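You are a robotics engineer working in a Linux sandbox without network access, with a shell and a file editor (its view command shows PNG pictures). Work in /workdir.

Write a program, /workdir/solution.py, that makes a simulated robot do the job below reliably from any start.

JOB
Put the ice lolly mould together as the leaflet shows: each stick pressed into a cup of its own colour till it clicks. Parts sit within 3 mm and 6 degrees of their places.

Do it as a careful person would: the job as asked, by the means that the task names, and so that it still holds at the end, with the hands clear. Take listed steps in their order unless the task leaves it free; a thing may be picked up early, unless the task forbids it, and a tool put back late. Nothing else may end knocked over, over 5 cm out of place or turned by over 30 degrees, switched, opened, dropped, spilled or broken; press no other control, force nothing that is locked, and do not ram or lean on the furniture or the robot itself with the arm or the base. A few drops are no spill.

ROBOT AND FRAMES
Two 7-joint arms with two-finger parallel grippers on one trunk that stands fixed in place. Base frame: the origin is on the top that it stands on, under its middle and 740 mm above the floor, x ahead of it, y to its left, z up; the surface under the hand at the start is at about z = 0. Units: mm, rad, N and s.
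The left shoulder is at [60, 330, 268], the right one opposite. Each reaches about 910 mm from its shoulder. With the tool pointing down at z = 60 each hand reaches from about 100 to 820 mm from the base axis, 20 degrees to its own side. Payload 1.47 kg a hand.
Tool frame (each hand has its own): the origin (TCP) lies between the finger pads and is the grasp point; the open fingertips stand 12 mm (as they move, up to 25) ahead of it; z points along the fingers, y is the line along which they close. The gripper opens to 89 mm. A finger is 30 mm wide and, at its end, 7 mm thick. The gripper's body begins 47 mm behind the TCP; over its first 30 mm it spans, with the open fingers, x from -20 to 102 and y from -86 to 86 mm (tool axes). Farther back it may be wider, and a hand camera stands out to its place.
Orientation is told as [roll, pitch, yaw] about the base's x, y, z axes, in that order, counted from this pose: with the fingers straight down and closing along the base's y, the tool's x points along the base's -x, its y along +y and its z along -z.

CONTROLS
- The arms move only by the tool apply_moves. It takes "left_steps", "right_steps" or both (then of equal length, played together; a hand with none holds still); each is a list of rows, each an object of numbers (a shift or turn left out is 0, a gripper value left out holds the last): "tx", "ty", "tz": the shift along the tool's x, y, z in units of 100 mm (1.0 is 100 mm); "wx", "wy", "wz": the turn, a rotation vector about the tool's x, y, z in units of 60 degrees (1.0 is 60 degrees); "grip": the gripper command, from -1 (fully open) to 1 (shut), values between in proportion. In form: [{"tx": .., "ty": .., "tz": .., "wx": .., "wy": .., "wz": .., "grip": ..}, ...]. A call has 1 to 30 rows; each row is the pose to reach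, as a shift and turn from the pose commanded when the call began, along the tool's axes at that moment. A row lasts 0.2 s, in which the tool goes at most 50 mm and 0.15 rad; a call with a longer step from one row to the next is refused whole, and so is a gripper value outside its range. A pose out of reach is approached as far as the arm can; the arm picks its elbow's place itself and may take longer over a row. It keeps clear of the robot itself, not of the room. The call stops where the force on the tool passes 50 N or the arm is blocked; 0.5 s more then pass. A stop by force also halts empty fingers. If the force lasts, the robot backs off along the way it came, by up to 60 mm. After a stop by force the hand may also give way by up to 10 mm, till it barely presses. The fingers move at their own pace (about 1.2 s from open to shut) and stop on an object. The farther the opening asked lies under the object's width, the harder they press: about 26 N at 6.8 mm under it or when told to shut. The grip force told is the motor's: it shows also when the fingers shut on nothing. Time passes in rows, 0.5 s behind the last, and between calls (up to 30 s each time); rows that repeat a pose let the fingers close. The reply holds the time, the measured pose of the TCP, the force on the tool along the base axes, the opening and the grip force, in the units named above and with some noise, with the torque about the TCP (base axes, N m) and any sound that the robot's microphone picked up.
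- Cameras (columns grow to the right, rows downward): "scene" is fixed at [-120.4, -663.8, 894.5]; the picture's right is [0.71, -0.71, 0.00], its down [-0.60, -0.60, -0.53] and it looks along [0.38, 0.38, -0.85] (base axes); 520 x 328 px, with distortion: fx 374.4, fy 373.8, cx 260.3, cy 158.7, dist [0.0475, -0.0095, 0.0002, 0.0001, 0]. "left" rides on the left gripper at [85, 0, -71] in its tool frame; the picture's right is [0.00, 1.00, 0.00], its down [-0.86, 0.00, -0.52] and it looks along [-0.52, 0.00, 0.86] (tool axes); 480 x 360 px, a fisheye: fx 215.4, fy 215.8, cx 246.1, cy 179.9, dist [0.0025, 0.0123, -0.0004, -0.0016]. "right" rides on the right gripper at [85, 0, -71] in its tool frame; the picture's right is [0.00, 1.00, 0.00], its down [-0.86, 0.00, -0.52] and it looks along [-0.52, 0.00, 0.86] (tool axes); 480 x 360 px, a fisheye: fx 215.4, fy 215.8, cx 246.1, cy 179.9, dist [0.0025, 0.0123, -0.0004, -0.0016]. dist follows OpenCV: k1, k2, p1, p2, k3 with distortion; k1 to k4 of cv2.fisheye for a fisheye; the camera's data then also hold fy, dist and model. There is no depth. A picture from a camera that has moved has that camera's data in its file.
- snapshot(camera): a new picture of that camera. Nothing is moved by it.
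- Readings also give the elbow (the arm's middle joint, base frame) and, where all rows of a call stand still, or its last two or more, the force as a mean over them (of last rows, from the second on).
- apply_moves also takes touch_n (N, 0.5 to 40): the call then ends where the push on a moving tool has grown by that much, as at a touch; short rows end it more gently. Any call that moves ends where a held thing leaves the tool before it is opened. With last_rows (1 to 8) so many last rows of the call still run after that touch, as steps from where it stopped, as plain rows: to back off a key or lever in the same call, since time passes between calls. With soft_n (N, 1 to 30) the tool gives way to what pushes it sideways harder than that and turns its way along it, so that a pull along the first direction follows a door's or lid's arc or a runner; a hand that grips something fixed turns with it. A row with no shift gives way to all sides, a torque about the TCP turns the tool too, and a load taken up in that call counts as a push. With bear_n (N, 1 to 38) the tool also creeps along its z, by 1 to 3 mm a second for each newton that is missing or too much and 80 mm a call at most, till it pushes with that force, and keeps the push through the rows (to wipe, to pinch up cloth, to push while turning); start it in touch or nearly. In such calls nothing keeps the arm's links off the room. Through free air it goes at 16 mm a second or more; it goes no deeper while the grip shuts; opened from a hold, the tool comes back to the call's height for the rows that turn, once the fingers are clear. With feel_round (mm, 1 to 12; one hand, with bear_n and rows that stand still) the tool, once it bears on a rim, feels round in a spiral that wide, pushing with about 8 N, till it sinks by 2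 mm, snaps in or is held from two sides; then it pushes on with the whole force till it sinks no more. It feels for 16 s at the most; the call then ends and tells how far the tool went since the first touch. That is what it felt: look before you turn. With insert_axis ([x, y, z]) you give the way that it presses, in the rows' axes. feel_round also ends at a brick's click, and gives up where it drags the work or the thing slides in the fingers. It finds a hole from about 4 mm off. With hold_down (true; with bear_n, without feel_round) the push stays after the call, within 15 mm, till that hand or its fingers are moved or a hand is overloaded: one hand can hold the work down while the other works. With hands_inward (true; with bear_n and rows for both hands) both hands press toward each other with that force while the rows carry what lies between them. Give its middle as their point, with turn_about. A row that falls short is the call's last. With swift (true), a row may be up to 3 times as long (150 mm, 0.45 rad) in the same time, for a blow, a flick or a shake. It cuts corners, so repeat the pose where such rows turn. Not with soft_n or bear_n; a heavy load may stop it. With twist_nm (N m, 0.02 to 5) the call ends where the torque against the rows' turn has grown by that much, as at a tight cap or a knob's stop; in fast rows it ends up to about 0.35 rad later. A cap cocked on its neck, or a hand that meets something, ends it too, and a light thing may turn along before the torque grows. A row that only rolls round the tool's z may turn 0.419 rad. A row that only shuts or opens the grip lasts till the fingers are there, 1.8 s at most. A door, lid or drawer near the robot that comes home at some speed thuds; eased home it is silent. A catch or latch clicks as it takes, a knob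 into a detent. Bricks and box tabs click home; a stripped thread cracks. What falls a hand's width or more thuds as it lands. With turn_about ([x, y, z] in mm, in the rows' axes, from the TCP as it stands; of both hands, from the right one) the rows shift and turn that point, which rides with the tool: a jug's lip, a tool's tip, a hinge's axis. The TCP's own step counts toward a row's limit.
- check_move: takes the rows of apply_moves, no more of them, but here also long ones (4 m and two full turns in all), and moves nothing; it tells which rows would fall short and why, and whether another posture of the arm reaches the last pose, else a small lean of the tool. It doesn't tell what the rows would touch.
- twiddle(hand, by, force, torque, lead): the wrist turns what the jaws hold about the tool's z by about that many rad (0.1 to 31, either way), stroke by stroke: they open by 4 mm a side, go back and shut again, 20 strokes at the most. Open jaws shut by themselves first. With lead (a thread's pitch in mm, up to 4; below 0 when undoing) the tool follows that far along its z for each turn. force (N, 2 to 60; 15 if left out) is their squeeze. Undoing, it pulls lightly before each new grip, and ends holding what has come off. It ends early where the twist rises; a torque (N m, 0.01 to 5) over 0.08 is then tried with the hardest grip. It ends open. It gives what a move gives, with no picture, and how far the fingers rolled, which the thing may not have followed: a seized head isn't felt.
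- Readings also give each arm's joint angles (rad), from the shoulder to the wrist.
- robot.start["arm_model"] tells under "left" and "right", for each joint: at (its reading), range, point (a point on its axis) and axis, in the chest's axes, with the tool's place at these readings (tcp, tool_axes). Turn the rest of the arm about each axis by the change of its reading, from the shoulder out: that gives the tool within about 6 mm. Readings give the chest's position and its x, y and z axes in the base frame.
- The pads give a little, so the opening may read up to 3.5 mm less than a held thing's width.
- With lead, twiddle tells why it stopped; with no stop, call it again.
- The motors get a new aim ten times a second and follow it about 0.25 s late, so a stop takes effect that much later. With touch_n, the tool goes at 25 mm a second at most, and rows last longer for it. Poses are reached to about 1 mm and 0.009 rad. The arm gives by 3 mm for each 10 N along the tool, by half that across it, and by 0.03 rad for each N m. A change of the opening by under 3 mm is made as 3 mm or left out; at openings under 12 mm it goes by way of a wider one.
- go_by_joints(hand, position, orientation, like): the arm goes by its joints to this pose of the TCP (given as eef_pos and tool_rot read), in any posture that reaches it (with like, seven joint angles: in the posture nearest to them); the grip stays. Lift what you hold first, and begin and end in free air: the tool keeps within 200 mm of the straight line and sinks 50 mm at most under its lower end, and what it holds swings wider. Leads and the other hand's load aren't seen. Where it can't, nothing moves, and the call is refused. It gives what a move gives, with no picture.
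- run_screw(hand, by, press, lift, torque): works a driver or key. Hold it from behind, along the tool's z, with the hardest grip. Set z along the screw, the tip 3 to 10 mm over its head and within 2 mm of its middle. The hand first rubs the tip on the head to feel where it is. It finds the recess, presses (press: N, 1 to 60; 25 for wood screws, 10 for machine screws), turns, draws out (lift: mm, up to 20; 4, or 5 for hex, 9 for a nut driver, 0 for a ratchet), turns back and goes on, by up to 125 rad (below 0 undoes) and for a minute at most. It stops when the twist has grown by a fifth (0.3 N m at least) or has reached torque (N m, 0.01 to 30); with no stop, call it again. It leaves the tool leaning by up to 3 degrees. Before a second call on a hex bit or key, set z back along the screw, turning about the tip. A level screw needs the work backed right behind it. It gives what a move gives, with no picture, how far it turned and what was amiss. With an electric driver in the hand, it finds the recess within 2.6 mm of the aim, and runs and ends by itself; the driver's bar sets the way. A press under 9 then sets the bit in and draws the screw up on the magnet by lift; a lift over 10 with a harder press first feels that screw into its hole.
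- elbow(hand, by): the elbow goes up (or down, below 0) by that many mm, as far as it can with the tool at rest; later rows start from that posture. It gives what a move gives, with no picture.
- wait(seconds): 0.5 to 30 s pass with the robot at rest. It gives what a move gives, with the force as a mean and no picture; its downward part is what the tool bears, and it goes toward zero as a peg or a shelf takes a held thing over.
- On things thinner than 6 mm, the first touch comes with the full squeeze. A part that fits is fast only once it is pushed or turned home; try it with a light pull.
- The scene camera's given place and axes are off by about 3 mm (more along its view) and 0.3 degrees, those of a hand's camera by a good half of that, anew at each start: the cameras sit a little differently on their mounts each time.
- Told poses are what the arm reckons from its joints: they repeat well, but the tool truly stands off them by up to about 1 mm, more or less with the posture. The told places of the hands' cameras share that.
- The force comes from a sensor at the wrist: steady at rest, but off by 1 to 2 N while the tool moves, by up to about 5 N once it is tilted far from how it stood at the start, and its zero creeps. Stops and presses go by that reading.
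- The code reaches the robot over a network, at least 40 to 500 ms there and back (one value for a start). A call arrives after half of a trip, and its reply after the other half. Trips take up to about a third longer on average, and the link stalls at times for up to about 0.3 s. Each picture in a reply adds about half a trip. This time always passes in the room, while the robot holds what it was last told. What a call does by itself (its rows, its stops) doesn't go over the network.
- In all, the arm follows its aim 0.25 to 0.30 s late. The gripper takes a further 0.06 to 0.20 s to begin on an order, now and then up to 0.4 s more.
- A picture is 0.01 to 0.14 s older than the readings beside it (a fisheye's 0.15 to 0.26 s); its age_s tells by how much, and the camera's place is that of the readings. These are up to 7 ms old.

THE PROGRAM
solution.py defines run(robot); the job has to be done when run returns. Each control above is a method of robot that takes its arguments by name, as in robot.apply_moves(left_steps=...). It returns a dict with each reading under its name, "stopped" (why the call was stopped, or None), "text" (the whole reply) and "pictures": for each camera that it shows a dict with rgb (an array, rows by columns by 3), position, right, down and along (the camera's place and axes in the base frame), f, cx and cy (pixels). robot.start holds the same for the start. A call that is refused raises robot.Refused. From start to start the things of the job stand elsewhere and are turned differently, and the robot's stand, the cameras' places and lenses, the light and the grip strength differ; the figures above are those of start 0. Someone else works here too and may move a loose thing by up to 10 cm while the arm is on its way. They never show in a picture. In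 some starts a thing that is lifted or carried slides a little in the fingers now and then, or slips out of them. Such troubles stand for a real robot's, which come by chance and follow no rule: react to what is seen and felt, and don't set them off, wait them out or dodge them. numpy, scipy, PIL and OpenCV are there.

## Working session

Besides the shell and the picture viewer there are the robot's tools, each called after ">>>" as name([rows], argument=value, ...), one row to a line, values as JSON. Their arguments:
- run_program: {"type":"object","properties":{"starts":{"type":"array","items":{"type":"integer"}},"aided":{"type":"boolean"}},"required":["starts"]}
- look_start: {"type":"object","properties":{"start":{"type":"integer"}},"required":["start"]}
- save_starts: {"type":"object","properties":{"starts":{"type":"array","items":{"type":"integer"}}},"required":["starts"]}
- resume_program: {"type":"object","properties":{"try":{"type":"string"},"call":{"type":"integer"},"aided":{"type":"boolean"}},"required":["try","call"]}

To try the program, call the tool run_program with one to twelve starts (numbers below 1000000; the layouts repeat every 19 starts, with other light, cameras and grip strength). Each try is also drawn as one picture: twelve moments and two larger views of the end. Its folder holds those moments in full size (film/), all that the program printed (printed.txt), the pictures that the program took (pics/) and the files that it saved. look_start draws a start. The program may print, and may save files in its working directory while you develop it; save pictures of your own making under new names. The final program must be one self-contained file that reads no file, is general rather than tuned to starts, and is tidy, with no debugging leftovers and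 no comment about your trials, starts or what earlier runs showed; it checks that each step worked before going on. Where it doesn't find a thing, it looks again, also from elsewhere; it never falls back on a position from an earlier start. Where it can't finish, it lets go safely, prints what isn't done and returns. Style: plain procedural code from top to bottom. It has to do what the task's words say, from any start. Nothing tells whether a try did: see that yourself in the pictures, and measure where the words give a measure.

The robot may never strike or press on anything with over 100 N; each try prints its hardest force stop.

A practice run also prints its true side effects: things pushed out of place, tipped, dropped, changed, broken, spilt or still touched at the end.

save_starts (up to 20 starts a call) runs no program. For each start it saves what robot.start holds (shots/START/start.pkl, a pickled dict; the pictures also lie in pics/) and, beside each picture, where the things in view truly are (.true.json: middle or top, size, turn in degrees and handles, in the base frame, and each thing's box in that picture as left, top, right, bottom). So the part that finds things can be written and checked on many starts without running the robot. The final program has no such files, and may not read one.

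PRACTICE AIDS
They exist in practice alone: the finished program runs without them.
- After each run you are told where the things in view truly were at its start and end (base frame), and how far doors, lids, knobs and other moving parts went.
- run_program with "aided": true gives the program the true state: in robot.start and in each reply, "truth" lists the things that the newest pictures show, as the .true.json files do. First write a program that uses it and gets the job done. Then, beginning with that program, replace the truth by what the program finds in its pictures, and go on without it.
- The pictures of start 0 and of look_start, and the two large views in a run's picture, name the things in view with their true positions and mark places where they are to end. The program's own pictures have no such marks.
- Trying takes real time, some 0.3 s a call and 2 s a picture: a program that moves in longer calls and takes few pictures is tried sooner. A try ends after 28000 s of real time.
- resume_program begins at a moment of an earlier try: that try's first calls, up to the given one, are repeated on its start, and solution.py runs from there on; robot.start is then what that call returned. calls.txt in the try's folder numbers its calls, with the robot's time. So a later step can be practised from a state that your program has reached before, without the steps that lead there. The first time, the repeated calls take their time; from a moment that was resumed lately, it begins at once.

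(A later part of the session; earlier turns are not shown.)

```bash
cd /workdir && cat src/a_head.py src/c_motion.py
```

```text
"""Puts the ice lolly mould together: cups into the rack as the leaflet shows, then the sticks into the cups.

Lengths are in mm and angles in rad. A pose is a 4 x 4 matrix in the base frame.
"""
import cv2
import numpy as np
from scipy.spatial.transform import Rotation

COLOURS = ('orange', 'green', 'purple')
HANDS = ('left', 'right')
X, Y, Z = np.eye(3)
FULL_GAP = 88.9
WORK_AREA = ((20, 600), (-760, 400))
WHOLE_TOP = ((-100, 700), (-760, 620))
GLARE = 0.45  # the mark of a pixel that glare has left only a tint of its colour


class Dropped(Exception):
    """The part that was held has left the fingers."""


# ---------------------------------------------------------------- poses

def unit(v):
    return v / np.maximum(np.linalg.norm(v, axis=-1, keepdims=True), 1e-9)


def shift(x=0.0, y=0.0, z=0.0):
    pose = np.eye(4)
    pose[:3, 3] = x, y, z
    return pose


def turn(axis, angle=1.0):
    pose = np.eye(4)
    pose[:3, :3] = Rotation.from_rotvec(np.asarray(axis, float) * angle).as_matrix()
    return pose


def carry(pose, points):
    return np.asarray(points, float) @ pose[:3, :3].T + pose[:3, 3]


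def inverse(pose):
    return np.linalg.inv(pose)


def angle_between(a, b):
    return float(np.arccos(np.clip((np.sum(a[:3, :3] * b[:3, :3]) - 1) / 2, -1, 1)))


def ramp(value, low, high):
    return np.clip((value - low) / (high - low), 0, 1)


DOWN = turn(Y, np.pi)


# ---------------------------------------------------------------- shapes

def piece(radius, *levels):
    """Corners of a convex piece through rounded rectangles, each given as height, length and width."""
    corners = []
    for z, long, wide in levels:
        for quarter, (sx, sy) in enumerate(((1, 1), (-1, 1), (-1, -1), (1, -1))):
            for a in np.pi / 2 * (quarter + np.array([0, 0.5, 1])):
                corners.append((sx * (long / 2 - radius) + radius * np.cos(a),
                                sy * (wide / 2 - radius) + radius * np.sin(a), z))
    return np.array(corners + corners[-12:] * (3 - len(levels)))


def lattice(low, high, step):
    """Points on the faces of a box."""
    lines = [np.linspace(a, b, int(np.ceil((b - a) / step)) + 1) for a, b in zip(low, high)]
    points = np.stack(np.meshgrid(*lines), -1).reshape(-1, 3)
    return points[((points == low) | (points == high)).any(1)]


def rectangle(x, y, z, long, wide, corner, sign, step):
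    """Points on the straight sides of a level rectangle, with the way out of the material at each."""
    rows = []
    for side in (1, -1):
        for t in np.linspace(corner - long / 2, long / 2 - corner, int(long / step) + 1):
            rows.append((x + t, y + side * wide / 2, z, 0, side * sign, 0))
        for t in np.linspace(corner - wide / 2, wide / 2 - corner, int(wide / step) + 1):
            rows.append((x + side * long / 2, y + t, z, side * sign, 0, 0))
    return rows


# A part's origin is the middle of its lower end, x its long side, z up when it is in place.
PIECES = {
    'cup': np.array([piece(6, (0, 32, 16), (52, 42, 24)), piece(7, (52, 50, 32), (55, 50, 32)),
                     piece(6, (55, 42, 24), (75, 42, 24))]),
    'stick': np.array([piece(1, (0, 7, 2.5), (5, 11, 3), (44, 11, 3)), piece(5, (44, 32, 14), (50, 38, 20)),
                       piece(6, (50, 48, 30), (53, 48, 30)), piece(2.5, (53, 17, 8), (66, 24.5, 8), (85, 22, 6.5))]),
}
HEIGHT = {'cup': 75.0, 'stick': 85.0}
SEAT = {'cup': 8.0, 'stick': 33.0}
# The ways a part can rest: the axis it has fallen about, its tilt in degrees and the height of its middle.
RESTS = {
    'cup': ((X, 0, 42), (X, 82, 16), (Y, 81, 24)),
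    'stick': ((X, 0, 54), (X, 111, 22), (X, 74, 16), (Y, 68, 25), (Y, 113, 31)),
}
HOLES = [(x, y) for y in (32, -32) for x in (-62, 0, 62)]
RACK_EDGES = np.array(rectangle(0, 0, 60, 200, 124, 4, 1, 5)
                      + [row for x, y in HOLES for row in rectangle(x, y, 60, 43, 25, 6, -1, 5)])
STAND_EDGES = np.array([row for y in (40, -40) for row in rectangle(0, y, 56, 200, 22, 2, 1, 5)]
                       + [row for y in (40, -40) for x in (-72, 0, 72) for row in rectangle(x, y, 56, 12, 5.5, 1, -1, 4)]
                       + rectangle(0, 0, 8, 220, 150, 12, 1, 8))
BOXES = {
    'rack': [((-100, -62, 0), (100, 62, 60))],
    'stand': [((-100, 29, 0), (100, 51, 56)), ((-100, -51, 0), (100, -29, 56)), ((-110, -75, 0), (110, 75, 8))],
    'leaflet': [((-210, 0, -4), (210, 306, 0))],
}
FIXTURE_SKIN = {name: np.vstack([lattice(low, high, step) for low, high in BOXES[name]])
                for name, step in (('rack', 6), ('stand', 5), ('leaflet', 12))}


def tip_reach(gap):
    """How far the fingertips stand ahead of the TCP."""
    return 55 * np.cos(np.arcsin((35.465 - (FULL_GAP - gap) / 2) / 55)) - 30.04


def gripper_boxes(inner, outer):
    """The gripper's half on the tool's +y side as boxes, with the room that a finger sweeps between two openings."""
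    tip = tip_reach(inner)
    boxes = [((-width, inner / 2, tip - far), (width, min(outer / 2 + thick, 86), tip - near))
             for width, near, far, thick in ((16, 0, 8, 7), (16, 8, 20, 10), (16, 20, 42, 13), (16, 42, 56, 25), (11, 56, 90, 52))]
    return np.array(boxes + [((-24, -53, -90), (33, 53, -45)), ((-50, -50, -230), (50, 50, -90)),
                             ((33, -18, -125), (103, 18, -58))], float)


def skin(pieces):
    """Points on the sides of convex pieces."""
    rings = pieces.reshape(-1, 3, 12, 3)
    share = np.linspace(0, 1, 16)[:, None, None, None, None]
    rings = rings + share * (np.roll(rings, 1, 2) - rings)
    points = (rings[:, :, :2] + share[..., None] * (rings[:, :, 1:] - rings[:, :, :2])).reshape(-1, 3)
    return points[np.unique((points / (4, 3, 3)).round(), axis=0, return_index=True)[1]]


SKIN = {kind: np.vstack([skin(pieces), pieces.reshape(-1, 3)]) for kind, pieces in PIECES.items()}


def middle(part):
    return carry(part['pose'], Z * HEIGHT[part['kind']] / 2)


# ---------------------------------------------------------------- the arms

def forward(arm, joints):
    """Tool places and axes, and the joints' points and axes, for rows of joint angles."""
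    axes, place = np.tile(np.eye(3), (len(joints), 1, 1)), np.tile(arm['chest'], (len(joints), 1))
    points, hinges = [], []
    for i in range(7):
        hinge, point = unit(np.array(arm['axis'][i])), np.array(arm['point'][i])
        points.append(axes @ point + place)
        hinges.append(axes @ hinge)
        cross, angle = np.cross(np.eye(3), hinge), (joints[:, i] - arm['at'][i])[:, None, None]
        axes = axes @ (np.eye(3) + np.sin(angle) * cross + (1 - np.cos(angle)) * (cross @ cross))
        place = points[-1] - axes @ point
    return axes @ arm['tcp'] + place, axes @ np.array(arm['tool_axes']).T, np.stack(points, 1), np.stack(hinges, 1)


def postures(arm, goals):
    """Joint angles for each goal from several first guesses, and how awkward each is (infinite if it fails)."""
    guesses = [(0, 0, 0, 1.7, 0, 1.4, roll) for roll in (-2, 0, 2)]
    guesses += [(0, -0.2, 0, elbow, side * twist, bend, roll) for side in (1, -1) for roll in (-1.5, 1.5)
                for elbow, twist, bend in ((2.0, 1.2, 0.7), (2.8, 2.7, -0.5))]
    low, high = np.array(arm['range']).T
    joints = np.tile(np.array(guesses, float), (len(goals), 1))
    goals = np.repeat(goals, len(guesses), 0)
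    outward = goals[:, :3, 3] - arm['shoulder']
    joints[:, 0] = arm['axis'][0][2] * np.arctan2(outward[:, 1], outward[:, 0])
    for step in range(45):
        places, axes, points, hinges = forward(arm, joints)
        turns = Rotation.from_matrix(goals[:, :3, :3] @ axes.transpose(0, 2, 1)).as_rotvec()
        errors = np.c_[(goals[:, :3, 3] - places) / 300, turns][..., None]
        effect = np.concatenate([np.cross(hinges, places[:, None] - points) / 300, hinges], 2).transpose(0, 2, 1)
        ease = 0.25 * (np.exp((low - joints) / 0.2) - np.exp((joints - high) / 0.2))[..., None] * (step < 37)
        inner = effect @ effect.transpose(0, 2, 1) + 0.001 * np.eye(6)
        change = (ease + effect.transpose(0, 2, 1) @ np.linalg.solve(inner, errors - effect @ ease))[..., 0]
        joints = np.clip(joints + change / np.maximum(1, 2 * np.abs(change).max(1, keepdims=True)), low + 0.04, high - 0.04)
    costs = 3 * np.exp(-np.minimum(joints - low, high - joints) / 0.15).sum(1) + np.exp((0.75 - joints[:, 3]) / 0.15)
    costs += 1.5 * ramp(joints[:, 5], 0.6, 0) + 0.2 * joints[:, 2] ** 2 + 0.05 * joints[:, 4] ** 2
    sound = (np.abs(errors).max((1, 2)) < 0.004) & (points[:, 3, 2] > 380) & (points[:, 5, 2] > 170)
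    return joints.reshape(-1, len(guesses), 7), np.where(sound, costs, np.inf).reshape(-1, len(guesses))


def strain(job, hand, goals):
    """How awkward each goal is for an arm at best, with what it has met there before."""
    costs = np.full(len(goals), np.inf)
    wrists = goals[:, :3, 3] - 150 * goals[:, :3, 2]
    own, others = (wrists - job['arms'][one]['shoulder'] for one in (hand, other(hand)))
    own_room, others_room = (np.hypot(way[:, 0], way[:, 1]) for way in (own, others))
    near = (np.linalg.norm(own, axis=1) < 790) & (own_room > 125) & (others_room > 185)
    if near.any():
        costs[near] = postures(job['arms'][hand], goals[near])[1].min(1)
    for pose, penalty in job['shunned'][hand]:
        alike = np.sum(goals[:, :3, :3] * pose[:3, :3], (1, 2)) > 1 + 2 * np.cos(0.35)
        costs += penalty * alike * (np.linalg.norm(goals[:, :3, 3] - pose[:3, 3], axis=1) < 25)
    return costs + 2 * ramp(own_room, 165, 125) + 9 * ramp(others_room, 235, 185)


def other(hand):
    return HANDS[1 - HANDS.index(hand)]


def tool(job, hand):
    pose = shift(*job['reply'][hand + '_eef_pos'])
    pose[:3, :3] = Rotation.from_euler('xyz', job['reply'][hand + '_tool_rot']).as_matrix()
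    return pose @ DOWN


def gap(job, hand):
    return job['reply'][hand + '_finger_gap']


def grip_value(opening):
    return float(np.clip(1 - 2 * opening / FULL_GAP, -1, 1))


def between(start, goal, step, angle, spin=0):
    """Poses from one to another in steps; spin adds whole turns about the vertical."""
    twist = Rotation.from_matrix(goal[:3, :3] @ start[:3, :3].T).as_rotvec()
    way = goal[:3, 3] - start[:3, 3]
    count = int(max(np.linalg.norm(way) / step, np.linalg.norm(twist + 2 * np.pi * spin * Z) / angle)) + 1
    poses = []
    for share in np.arange(1, count + 1) / count:
        pose = turn(Z, 2 * np.pi * spin * share) @ turn(twist, share) @ start
        pose[:3, 3] = start[:3, 3] + share * way
        poses.append(pose)
    return poses


def rows_for(start, poses):
    rows, last = [], np.zeros(3)
    for pose in poses:
        pose = inverse(start) @ pose
        twist = Rotation.from_matrix(pose[:3, :3]).as_rotvec()
        last = min((twist, twist - 2 * np.pi * unit(twist)), key=lambda vector: np.linalg.norm(vector - last))
        rows.append(dict(zip(('tx', 'ty', 'tz', 'wx', 'wy', 'wz'), np.r_[pose[:3, 3] / 100, last * 3 / np.pi].tolist())))
    return rows


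def in_reach(job, hand, waypoints):
    return 'every row is in reach' in job['robot'].check_move(**{hand + '_steps': rows_for(tool(job, hand), waypoints)})


def is_at(job, hand, goal):
    now = tool(job, hand)
    return np.linalg.norm(now[:3, 3] - goal[:3, 3]) < 6 and angle_between(now, goal) < 0.06


def act(job, control, **arguments):
    """Runs one of the robot's controls and notes the reply. Raises Dropped if the held part is gone after it."""
    job['reply'] = getattr(job['robot'], control)(**arguments)
    stopped = job['reply']['stopped']
    if job['held'] and stopped and 'left the tool' in stopped:
        job['reply'] = dict(job['robot'].wait(seconds=1), stopped=stopped)
    if job['held'] and gap(job, job['held']['hand']) < 1:
        job['held'] = None
        raise Dropped


def move(job, hand, waypoints, step=45, opening=None, **options):
    """Moves through waypoints in straight lines and tells whether the hand got there."""
    start = tool(job, hand)
    poses = [pose for a, b in zip([start] + waypoints, waypoints) for pose in between(a, b, step, 0.14)]
    for first in range(0, len(poses), 21):
        rows = rows_for(poses[first - 1] if first else start, poses[first:first + 21])
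        if opening is not None:
            rows = [dict(row, grip=grip_value(opening)) for row in rows]
        act(job, 'apply_moves', **{hand + '_steps': rows}, **options)
        if job['reply']['stopped'] or not is_at(job, hand, poses[first + len(rows) - 1]):
            return False
    return True


def set_gap(job, hand, opening):
    act(job, 'apply_moves', **{hand + '_steps': [dict(grip=grip_value(opening))]})


def swing(job, hand, goal, like):
    """Goes to a goal by the joints, in a posture like the given one. Tells whether the hand got there."""
    try:
        act(job, 'go_by_joints', hand=hand, position=goal[:3, 3].tolist(), like=like.tolist(),
            orientation=Rotation.from_matrix((goal @ DOWN)[:3, :3]).as_euler('xyz').tolist())
    except job['robot'].Refused:
        return False
    return is_at(job, hand, goal)


def raised(pose, height):
    return shift(z=max(0.0, height - pose[2, 3])) @ pose


def from_shoulders(job, pose):
    """The level ways from the two shoulders to a pose."""
    return [(pose[:3, 3] - arm['shoulder']) * (1, 1, 0) for arm in job['arms'].values()]


def outside(job, pose, radius):
    """A pose moved out till it is at least so far from the nearer shoulder."""
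    way = min(from_shoulders(job, pose), key=np.linalg.norm)
    return shift(*unit(way) * max(0.0, radius - np.linalg.norm(way))) @ pose


def safe_height(job, hand, poses):
    """How high the TCP must be for the gripper and what it holds to pass over all things, turned as in any of the poses."""
    top = max([100] + [carry(part['pose'], PIECES[part['kind']])[..., 2].max() for part in job['loose'] + seated(job)])
    points = np.vstack([lattice(low, high, 200) * (1, side, 1) for low, high in gripper_boxes(0, FULL_GAP) for side in (1, -1)])
    lowest = [(points @ pose[2, :3]).min() - 45 for pose in poses]
    if job['held'] and job['held']['hand'] == hand:
        points = carry(inverse(job['held']['grasp']['pose']), SKIN[job['held']['part']['kind']])
        lowest += [(points @ pose[2, :3]).min() - 22 for pose in poses]
    return top - min(lowest)


def travel(job, hand, goal, then=(), opening=None):
    """Goes up, over the things and down to a goal, in a posture from which the poses in 'then' can be reached too."""
    start, then = tool(job, hand), list(then)
    yaw = Rotation.from_matrix(goal[:3, :3] @ start[:3, :3].T).as_rotvec()[2]
    room = min(230, *np.linalg.norm(from_shoulders(job, start) + from_shoulders(job, goal), axis=1))
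    for spin, radius in ((0, room), (0, 290), (-np.sign(yaw), room), (-np.sign(yaw), 290)):
        height = safe_height(job, hand, between(start, goal, 88, 0.41, spin))
        up, over = raised(start, height), raised(goal, height)
        way = [start, up] + [outside(job, pose, radius) for pose in [up] + between(up, over, 88, 0.41, spin)] + [over, goal]
        way = [pose for last, pose in zip(way, way[1:]) if not np.allclose(last, pose, atol=0.001)] or [goal]
        if in_reach(job, hand, way + then):
            return move(job, hand, way, opening=opening)
    joints, costs = postures(job['arms'][hand], np.array(([goal] + then)[-1:]))
    likes = []
    for like in joints[0][np.argsort(costs[0])[:np.isfinite(costs).sum()]]:
        if all(np.abs(like - one).max() > 1 for one in likes):
            likes.append(like)
    for like in likes[:3]:
        up, over = (raised(pose, safe_height(job, hand, [pose])) for pose in (tool(job, hand), goal))
        move(job, hand, [up, outside(job, up, 290), raised(outside(job, up, 290), 280)], opening=opening)
        way = [outside(job, over, 290), over, goal]
        if swing(job, hand, raised(way[0], 280), like) and in_reach(job, hand, way + then):
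            return move(job, hand, way, opening=opening)
    return False


def park(job, hand):
    """Takes a hand out of the other's way, with its elbow up and back."""
    now = tool(job, hand)
    place = np.array([250, 470, 280] if hand == 'left' else [410, -640, 290])
    if np.linalg.norm(now[:3, 3] - place) < 30:
        return
    goals = np.array([shift(*place) @ turn(Z, yaw) @ DOWN for yaw in np.radians(np.arange(0, 360, 30))])
    joints, costs = postures(job['arms'][hand], goals)
    for i in np.argsort(costs.min(1) + [0.3 * angle_between(now, goal) for goal in goals])[:3]:
        if travel(job, hand, goals[i]):
            like = joints[i, costs[i].argmin()]
            if np.abs(like - job['reply'][hand + '_joint angles'])[1:6].max() > 0.8:
                swing(job, hand, goals[i], like)
            return


# ---------------------------------------------------------------- room for the gripper

def obstacles(job, centre, leave_out=None):
    """Points on all that a gripper must not meet round a place: dense nearby and sparse farther off."""
    clouds = [carry(pose, FIXTURE_SKIN[name]) for name, pose in job['fixtures'].items()]
    clouds += [carry(part['pose'], SKIN[part['kind']]) for part in job['loose'] + seated(job) if part is not leave_out]
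    clouds += [job['trunk'], job['clutter']]
    points = np.vstack(clouds)
    distance = np.linalg.norm((points - centre)[:, :2], axis=1)
    return points[(distance < 75) | ((distance < 300) & (np.arange(len(points)) % 5 == 0))]


def point_room(pose, boxes, points):
    """The least distance of points from the gripper."""
    local = carry(inverse(pose), points).T
    local[1] = np.abs(local[1])
    local = local[:, (local[1] < 120) & (np.abs(local[0] - 25) < 110) & (local[2] < 60)]
    return np.maximum(boxes[:, 0, :, None] - local, local - boxes[:, 1, :, None]).max(1).min(initial=30.0)


def clearance(pose, boxes, points):
    """The least distance of points, and of the table, from the gripper."""
    rise = np.array([pose[2, 0], -abs(pose[2, 1]), pose[2, 2]])
    return min(point_room(pose, boxes, points), pose[2, 3] + (boxes * rise).min(1).sum(1).min())


# The ways to hold a part: closing axis, the place pinched, its width, how far the fingertips pass it, and a cost.
HOLDS = {
    'cup': ((Y, (0, 0, 65), 24, (7, 4, 0), 0.0), (X, (0, 0, 65), 42, (7, 4, 0), 1.0),
            (X, (0, 0, 31), 41, (8, 5), 0.5), (Y, (0, 0, 31), 23, (10, 5), 0.5)),
    'stick': ((Y, (0, 0, 72), 8, (15, 10, 4), 0.0), (X, (0, 0, 72), 24.5, (10, 4), 2.0),
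              (X, (0, 0, 21), 11, (9, 5), 0.7), (Y, (0, 0, 21), 3, (10, 5), 1.0),
              (X, (0, 0, 51.5), 48, (9, 4), 0.3), (Y, (0, 0, 51.5), 30, (12, 5), 0.3),
              (Z, (0, 7, 48.5), 9, (2,), 1.5), (Z, (0, -7, 48.5), 9, (2,), 1.5),
              (Z, (16, 0, 48.5), 9, (3,), 1.5), (Z, (-16, 0, 48.5), 9, (3,), 1.5)),
}


def list_grasps(kind):
    """All grasps of a part, as poses of the tool in the part's frame, in which the fingers meet only the place meant."""
    grasps = []
    for closing, place, width, depths, cost in HOLDS[kind]:
        for angle in range(0, 360, 15):
            ahead = turn(closing, np.radians(angle))[:3, :3] @ (Y if closing is Z else Z)
            if closing is Z and ahead @ unit(np.array(place) * (1, 1, 0)) > -0.99:
                continue
            for depth in depths:
                for aside in (0, 6, -6):
                    pose = shift(*place)
                    pose[:3, :3] = np.array([np.cross(closing, ahead), closing, ahead]).T
                    pose = pose @ shift(aside, 0, depth - tip_reach(width))
                    for twin in (pose, pose @ turn(Z, np.pi)):
                        fingers = gripper_boxes(width + 1.5, width + 24)
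                        if point_room(twin, fingers, SKIN[kind]) > 0.4:
                            grasps.append(dict(pose=twin, width=width,
                                               cost=cost + 0.4 * depths.index(depth) + 0.6 * (aside != 0)))
    return grasps


def room_for(grasp, part_pose, spare, points):
    """The gripper's clearance in a grasp when it opens by so much more than the part's width."""
    boxes = gripper_boxes(grasp['width'], grasp['width'] + spare)
    boxes[:, 0, 1] = -90
    return clearance(part_pose @ grasp['pose'], boxes, points)


def crowding(room):
    return np.inf if room < 1 else 3 * np.exp(-room / 3)


def seat_pose(job, kind, hole):
    return job['fixtures']['rack'] @ shift(*HOLES[hole], SEAT[kind])


def seated(job):
    return [dict(kind=kind, colour=job['plan'][hole], pose=seat_pose(job, kind, hole)) for kind, hole in job['done']]


def free_grasps(job, part, skews):
    """The grasps for which there is room round a loose part. A skewed one turns the part as the fingers shut."""
    points = obstacles(job, middle(part), part)
    free = []
    for index, grasp in enumerate(job['grasps'][part['kind']]):
        pose = part['pose'] @ grasp['pose']
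        tip, lean = shift(*carry(pose, tip_reach(grasp['width']) * Z)), np.arccos(np.clip(-pose[2, 2], -1, 1))
        for skew in skews if lean < 0.85 else ():
            aim = dict(grasp, pose=inverse(part['pose']) @ tip @ turn(Z, skew) @ inverse(tip) @ pose)
            options = []
            for spare, extra in ((22, 0), (14, 0.5), (9, 1.5)):
                room = room_for(aim, part['pose'], spare, points)
                if skew and room > 1:
                    fingers = gripper_boxes(grasp['width'] + spare, grasp['width'] + spare)
                    room = min(room, point_room(aim['pose'], fingers, SKIN[part['kind']]))
                options.append((crowding(room) + extra + grasp['cost'] + 2 * lean + 5 * abs(skew), spare))
            cost, spare = min(options)
            if np.isfinite(cost):
                free.append(dict(cost=cost, index=index, grasp=grasp, aim=aim['pose'], spare=spare, part=part))
    return sorted(free, key=lambda way: way['cost'])


def ways_to_seat(job, hand, grasps, kind, hole):
    """For each grasp, the cost of seating the part so, and the half turn about its axis that goes with it."""
    seat = seat_pose(job, kind, hole)
    points = obstacles(job, seat[:3, 3])
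    costs = np.full((len(grasps), 2), np.inf)
    flips = (np.eye(4), turn(Z, np.pi))
    for i, grasp in enumerate(grasps):
        lean = np.arccos(np.clip(-grasp['pose'][2, 2], -1, 1))
        if lean < 0.7:
            costs[i] = [crowding(room_for(grasp, seat @ flip, 12, points)) + 3 * lean + 25 * max(0, lean - 0.2) for flip in flips]
    places = np.argwhere(np.isfinite(costs))
    if len(places):
        goals = np.array([seat @ flips[j] @ grasps[i]['pose'] for i, j in places])
        costs[np.isfinite(costs)] += np.maximum(strain(job, hand, goals), strain(job, hand, shift(z=130) @ goals))
    return costs, flips


def fit_together(giver, taker):
    """The clearance between two grippers that hold the same part."""
    points = np.vstack([lattice(low, high, 6 if i < 4 else 16)
                        for i, (low, high) in enumerate(gripper_boxes(giver['width'], giver['width'] + 12))])
    points = carry(giver['pose'], np.vstack([points, points * (1, -1, 1)]))
    return np.array([point_room(grasp['pose'], gripper_boxes(grasp['width'], grasp['width'] + 18), points) for grasp in taker])
```

```bash
cd /workdir && cat src/d_job.py | head -330
```

```text
# ---------------------------------------------------------------- looking

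def snap(job, hand):
    picture = job['robot'].snapshot(camera=hand)['pictures'][hand]
    return make_view(picture, tool(job, hand), gap(job, hand), job['mounts'][hand])


def look_from(job, hand, eye, target=None, yaw=None):
    """A view with the fingers down and the camera at a place, or None where the arm can't get there."""
    wish = tool(job, hand) if yaw is None else turn(Z, yaw) @ DOWN
    goals = np.array([shift(*eye) @ turn(Z, a) @ DOWN @ shift(-85, 0, 71) for a in np.radians(np.arange(0, 360, 15))])
    points, boxes = obstacles(job, np.array(eye)), gripper_boxes(0, FULL_GAP)
    costs = strain(job, hand, goals) + [(0.4 if yaw is None else 3) * angle_between(wish, goal) for goal in goals]
    costs += [np.inf if clearance(goal, boxes, points) < 25 else 0 for goal in goals]
    if target is not None:
        costs += 5 * ramp(goals[:, :3, 0] @ unit(target - eye), -0.03, 0.17)
    for i in np.argsort(costs)[:3]:
        if np.isfinite(costs[i]) and travel(job, hand, goals[i], opening=None if job['held'] else FULL_GAP):
            return snap(job, hand)
    return None


def hand_for(point):
    return 'left' if point[1] > -40 else 'right'


def look_round(job, hand, eyes, target=None, yaw=None):
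    park(job, other(hand))
    views = [look_from(job, hand, eye, target, yaw) for eye in eyes]
    return [view for view in views if view]


def area_round(point, reach):
    return (point[0] - reach, point[0] + reach), (point[1] - reach, point[1] + reach)


def follow_fixture(job, name, views, needed=0.3):
    """Keeps the rack's or the stand's pose up to date. Tells whether the views show it."""
    edges, old = RACK_EDGES if name == 'rack' else STAND_EDGES, job['fixtures'].get(name)
    if old is None:
        pose, support = find_fixture(edges, views, area_round(np.mean([view['eye'] for view in views], 0), 330))
    else:
        riders = [dict(part, pose=inverse(old) @ part['pose']) for part in seated(job) if name == 'rack']
        pose, support = fit_fixture(old, edges, views, (4, 3, 2, 2), riders)
        if support < 0.72:
            found, better = find_fixture(edges, views, area_round(old[:2, 3], 130), np.arctan2(old[1, 0], old[0, 0]), riders)
            if better > support + 0.1:
                pose, support = found, better
    if support > needed:
        job['fixtures'][name] = pose
    return support > needed


def look_at_rack(job, hand, height):
    """Looks at the rack from over both its ends. Gives the views if they show it."""
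    rack = job['fixtures']['rack']
    views = look_round(job, hand, [carry(rack, (side * 60, 0, height)) for side in (1, -1)], rack[:3, 3])
    return views if views and follow_fixture(job, 'rack', views) else []


def check_seats(job, views):
    """Strikes a hole's parts off the list of those done where the views show the hole without their colour."""
    gone = [hole for (_, hole), part in zip(job['done'], seated(job))
            if views and judge_part(part, best_views(views, middle(part), 3) or views, job['fixtures'])['score'] < -300]
    job['done'] = [(kind, hole) for kind, hole in job['done'] if hole not in gone]


def near_views(views, point, reach):
    return [view for view in views if np.linalg.norm((view['eye'] - point)[:2]) < reach]


def calibrate(job, hand):
    """Finds how a hand's camera sits from views of the rack with the hand turned different ways."""
    centre, views = job['fixtures']['rack'][:3, 3], []
    bearing = np.arctan2(*(centre - job['arms'][hand]['shoulder'])[1::-1]) / 2
    for yaw in bearing + np.array([-1.4, 0, 1.4]):
        views += look_round(job, hand, [centre + (-45 * np.cos(yaw), -45 * np.sin(yaw), 250)], yaw=yaw)
    fits = [fit_fixture(job['fixtures']['rack'], RACK_EDGES, [view], (5, 3, 2))[1] for view in views]
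    if len(views) < 2 or min(fits) < 0.3:
        return None
    mount, job['fixtures']['rack'] = fit_mount(job['fixtures']['rack'], views)
    job['mounts'][hand] = job['mounts'][hand] @ mount
    return mount


def survey(job):
    """Looks over the whole work area, from other places in each round, and lists what is there."""
    x, y, z = ((0, 0, 0), (70, 60, 20), (-30, -60, 60), (110, -20, 60))[job['surveys'] % 4]
    job['surveys'] += 1
    eyes = dict(left=((185, 130), (145, -10), (225, -150)), right=((205, -300), (225, -450), (145, -580)))
    views = {hand: look_round(job, hand, [(a + x, b + y, 330 + z) for a, b in eyes[hand]], yaw=0.0) for hand in HANDS}
    every = views['left'] + views['right']
    if not every:
        return
    if 'leaflet' not in job['fixtures']:
        pose, plan, score = read_leaflet(every)
        if score > 0.3:
            job['fixtures']['leaflet'], job['printed'] = pose, plan
    job['clutter'] = find_clutter(every, WORK_AREA)
    if not follow_fixture(job, 'rack', every):
        return
    for hand in ('right', 'left'):
        mount = None if hand in job['calibrated'] else calibrate(job, hand)
        if mount is not None:
            job['calibrated'].add(hand)
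            views[hand] = [remount(view, mount) for view in views[hand]]
    every = views['left'] + views['right']
    follow_fixture(job, 'stand', views['right'] or every)
    if job['plan'] is None and job['printed']:
        rack = job['fixtures']['rack']
        job['fixtures']['rack'] = rack if rack[0, 1] > 0 else rack @ turn(Z, np.pi)
        job['plan'] = job['printed']
    check_seats(job, every)
    job['loose'] = []
    for area in (WORK_AREA, WHOLE_TOP)[:job['surveys']]:
        if len(job['loose'] + job['done']) < 2 * len(HOLES):
            found, job['unsure'] = find_parts(every, job['fixtures'], seated(job) + job['loose'], area)
            job['loose'] += found
    sort_out(job)


def seat_error(job, part, hole):
    """How far a part is from a seat: sideways, upward, and in angle."""
    off = inverse(seat_pose(job, part['kind'], hole)) @ part['pose']
    angle = min(angle_between(off, flip) for flip in (np.eye(4), turn(Z, np.pi)))
    return np.linalg.norm(carry(off, 55 * Z)[:2]), off[2, 3], angle


def sort_out(job):
    """Counts a loose cup that sits in a hole of its colour as done, and leaves a stick in a cup of its colour to be pressed home."""
    for hole, colour in enumerate(job['plan'] or ()):
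        for part in job['loose']:
            aside, up, angle = seat_error(job, part, hole)
            if part['colour'] != colour or (('cup', hole) in job['done']) == (part['kind'] == 'cup'):
                continue
            if part['kind'] == 'cup' and aside < 4 and abs(up) < 6 and angle < 0.14:
                job['done'].append(('cup', hole))
            elif part['kind'] == 'cup' or aside > 7 or up > 25 or angle > 0.3:
                continue
            job['loose'] = [one for one in job['loose'] if one is not part]


def look_closely(job, hand, point):
    """Looks at a spot from two sides and renews all that is known round it. Gives the views."""
    along = job['fixtures']['stand'][:3, 0] if 'stand' in job['fixtures'] else Y
    along = along if along @ (tool(job, hand)[:3, 3] - point) > 0 else -along
    views = look_round(job, hand, [np.r_[point[:2], 250] + side * 60 * along for side in (1, -1)], point)
    if len(views) < 2:
        toward = unit((job['arms'][hand]['shoulder'] - point) * (1, 1, 0))
        views += look_round(job, hand, [np.r_[point[:2], 290] + side * 70 * toward for side in (1, -1)], point)
    if not views:
        return views
    for name in ('rack', 'stand'):
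        if name in job['fixtures'] and near_views(views, job['fixtures'][name][:3, 3], 170):
            follow_fixture(job, name, views)
    kept = []
    for part in job['loose']:
        distance = np.linalg.norm((middle(part) - point)[:2])
        if distance > 150:
            kept.append(part)
        elif distance > 30:
            again = judge_part(fit_part(part, views, job['fixtures'], (3, 2), (3,) * 6), views, job['fixtures'])
            if again['score'] > -150:
                kept.append(part if again['support'] < part['support'] else again)
    found, unsure = find_parts(views, job['fixtures'], seated(job) + kept, area_round(point, 140))
    job['loose'] = kept + found
    job['unsure'] = [spot for spot in job['unsure'] if np.linalg.norm((spot[1] - point)[:2]) > 50]
    sort_out(job)
    return views


def see_held(job, views, fresh=False):
    """Measures how the part sits in the fingers. But for a fresh grasp, it is first expected to have slid down at most."""
    held = job['held']
    now, grasp = tool(job, held['hand']), held['grasp']
    views = without(views, [part for part in job['loose'] + seated(job) if part['colour'] == held['part']['colour']])
    known, pinch = now @ inverse(grasp['pose']), now @ shift(z=15)
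    closing, level = np.abs(grasp['pose'][:3, 1]), 1 - known[2, :3] ** 2
    firm = np.r_[0.2 + (5 if fresh else 10) * level + 5 * closing, np.full(3, 10 if fresh else 30)] / len(views)
    slid = [shift(z=-slide) @ known for slide in (0, 7, 14)]
    swung = [pinch @ turn(axis, angle) @ inverse(pinch) @ known for axis in (X, Y, Z) for angle in (-0.45, -0.2, 0.2, 0.45)]
    fits = []
    for poses, stiffness, bonus in ((slid, firm, 1.3), (swung, np.r_[0.3 + 3 * closing, 0.1, 0.1, 0.1], 1.6)):
        if not fits or fits[0]['support'] < 0.55:
            fits += [judge_part(fit_part(dict(held['part'], pose=pose), views, {}, (6, 4, 3, 2), stiffness), views, {}) for pose in poses]
            fits = [max(fits, key=lambda fit: fit['edges'] * fit['support'] * (bonus if fit is fits[0] else 1))]
    if fits[0]['support'] > 0.45 and fits[0]['edges'] > 10:
        held['grasp'] = dict(grasp, pose=inverse(fits[0]['pose']) @ now)


# ---------------------------------------------------------------- choosing

def seat_costs(job, kind, hole):
    """For each hand and each grasp, the cost of seating a part so."""
    return {hand: ways_to_seat(job, hand, job['grasps'][kind], kind, hole)[0].min(1) for hand in HANDS}


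def ways_on(job, kind, grasp, taker_costs):
    """The cheapest grasps with which the other hand can take a part over, each with its cost."""
    grasps = job['grasps'][kind]
    costs = taker_costs + [one['cost'] for one in grasps]
    order = np.argsort(costs)[:min(40, np.isfinite(costs).sum())]
    room = fit_together(grasp, [grasps[i] for i in order])
    ways = [(costs[i] + crowding(space - 1), grasps[i]) for i, space in zip(order, room) if space > 2]
    return sorted(ways, key=lambda way: way[0])


def ways_to_pick(job, part, seats, skews):
    """Ways to pick a part up that lead on to its seat, each with its cost."""
    free = free_grasps(job, part, skews)[:90]
    ways = []
    for hand in HANDS if free else ():
        costs = [way['cost'] for way in free] + strain(job, hand, np.array([part['pose'] @ way['aim'] for way in free]))
        for rank, i in enumerate(np.argsort(costs)[:np.isfinite(costs).sum()]):
            onward = seats[hand][free[i]['index']]
            if onward > 6 and rank < 14:
                passes = ways_on(job, part['kind'], free[i]['grasp'], seats[other(hand)])
                onward = min(onward, 6 + passes[0][0] if passes else np.inf, 14 + seats[hand].min())
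            if np.isfinite(onward):
                ways.append(dict(free[i], cost=costs[i] + onward, hand=hand))
    return ways


def best_way(job, parts, seats):
    """The cheapest way to pick one of some parts up, or None."""
    ways = [way for part in parts for way in ways_to_pick(job, part, seats, [0])]
    if min((way['cost'] for way in ways), default=np.inf) > 20:
        ways += [way for part in parts for way in ways_to_pick(job, part, seats, [-0.45, -0.3, -0.15, 0.15, 0.3, 0.45])]
    return min(ways, key=lambda way: way['cost'], default=None)


def ways_to_meet(job, takers):
    """Poses in the air at which the held part can change hands, cheapest first."""
    giver, grasp = job['held']['hand'], job['held']['grasp']
    across = -Y if giver == 'left' else Y
    things = [middle(part) for part in job['loose']] + [job['fixtures']['rack'][:3, 3]]
    ways = []
    for cost, taken in takers:
        a, b = grasp['pose'], taken['pose']
        down, side = unit(a[:3, 2] + b[:3, 2]), unit(a[:3, 2] - b[:3, 2])
        level = np.eye(4)
        level[:3, :3] = np.array([-Z, across, np.cross(-Z, across)]).T @ np.array([down, side, np.cross(down, side)])
        level = level @ shift(*(a[:3, 3] + b[:3, 3]) / -2)
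        for place in ((220, 20, 235), (300, 60, 235), (240, -80, 235)):
            beneath = 2 * ramp(min(np.linalg.norm((thing - place)[:2]) for thing in things), 160, 40)
            for yaw in (-0.6, 0, 0.6):
                for roll in (-0.35, 0, 0.35):
                    ways.append(dict(cost=cost + beneath + 0.3 * abs(yaw) + abs(roll), grasp=taken,
                                     pose=shift(*place) @ turn(Z, yaw) @ turn(X, roll) @ level))
    giving = strain(job, giver, np.array([way['pose'] @ grasp['pose'] for way in ways]))
    taking = strain(job, other(giver), np.array([way['pose'] @ way['grasp']['pose'] for way in ways]))
    ways = [dict(way, cost=way['cost'] + extra) for way, extra in zip(ways, giving + taking) if np.isfinite(extra)]
    ways.sort(key=lambda way: way['cost'])
    return [way for way in ways[:12] if min(room_for(one, way['pose'], 30, obstacles(job, way['pose'][:3, 3]))
                                            for one in (grasp, way['grasp'])) > 20]


# ---------------------------------------------------------------- handling

def close_on(job, hand, goal, grasp, spare):
    """Feels its way to a grasp and shuts the fingers. Backs out and tells so if that fails."""
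    back = goal @ shift(z=-70)
    move(job, hand, [goal @ shift(z=-45)])
    move(job, hand, [goal], step=5, touch_n=5)
    short = (inverse(tool(job, hand)) @ goal)[2, 3]
    if job['reply']['stopped'] and short < 5:
        move(job, hand, [tool(job, hand) @ shift(z=-0.7)])
    if short < 5:
        set_gap(job, hand, 0)
        if grasp['width'] - 7.5 < gap(job, hand) < grasp['width'] + 5:
            return True
        set_gap(job, hand, grasp['width'] + spare)
    move(job, hand, [back], step=20)
    return False


def pick_up(job, way, views):
    """Takes a loose part and lifts it. Gives what came of it."""
    hand, part, grasp = way['hand'], way['part'], way['grasp']
    park(job, other(hand))
    goal = part['pose'] @ way['aim']
    if not travel(job, hand, goal @ shift(z=-75), [goal, shift(z=90) @ goal], grasp['width'] + way['spare']):
        job['shunned'][hand].append((goal, 30))
        return 'out of reach'
    if abs(gap(job, hand) - grasp['width'] - way['spare']) > 3.5:
        set_gap(job, hand, grasp['width'] + way['spare'])
    view = snap(job, hand)
    seen = fit_part(part, views + [view], job['fixtures'], (3, 2, 2))
    check = judge_part(seen, [view], job['fixtures'])
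    if check['support'] < 0.3:
        job['shunned'][hand].append((goal, 1))
        return 'moved'
    if not close_on(job, hand, seen['pose'] @ way['aim'], grasp, way['spare']):
        job['shunned'][hand].append((goal, 2))
        return 'missed'
    job['loose'] = [one for one in job['loose'] if one is not part]
    start = tool(job, hand)
    job['held'] = dict(hand=hand, part=part, grasp=grasp)
    move(job, hand, [shift(z=55) @ start], step=12)
    move(job, hand, [raised(tool(job, hand), start[2, 3] + 90)], step=30)
    see_held(job, [snap(job, hand)], fresh=True)
    return 'held'


def hand_over(job, takers):
    """Passes the held part to the other hand in the air. Tells whether that worked."""
    held = job['held']
    giver, taker = held['hand'], other(held['hand'])
    for way in ways_to_meet(job, takers)[:4]:
        grasp = way['grasp']
        park(job, taker)
        given, goal = way['pose'] @ held['grasp']['pose'], way['pose'] @ grasp['pose']
        if not travel(job, giver, given, [given @ shift(z=-90)]):
            job['shunned'][giver].append((given, 3))
            continue
        if not travel(job, taker, goal @ shift(z=-150), [goal], grasp['width'] + 22):
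            job['shunned'][taker].append((goal, 3))
            continue
        move(job, taker, [goal @ shift(z=-60)], opening=grasp['width'] + 22)
        see_held(job, [snap(job, giver), snap(job, taker)], fresh=True)
        goal = tool(job, giver) @ inverse(held['grasp']['pose']) @ grasp['pose']
        room = fit_together(held['grasp'], [grasp])[0]
        if room < 0 or not in_reach(job, taker, [goal @ shift(z=-45), goal]) or not close_on(job, taker, goal, grasp, 22):
            move(job, taker, [tool(job, taker) @ shift(z=-90)])
            return False
        pose = tool(job, giver) @ inverse(held['grasp']['pose'])
        set_gap(job, giver, held['grasp']['width'] + 12)
        job['held'] = dict(held, hand=taker, grasp=dict(grasp, pose=inverse(pose) @ tool(job, taker)))
        move(job, giver, [tool(job, giver) @ shift(z=-90)], step=20)
        see_held(job, [snap(job, giver), snap(job, taker)], fresh=True)
```

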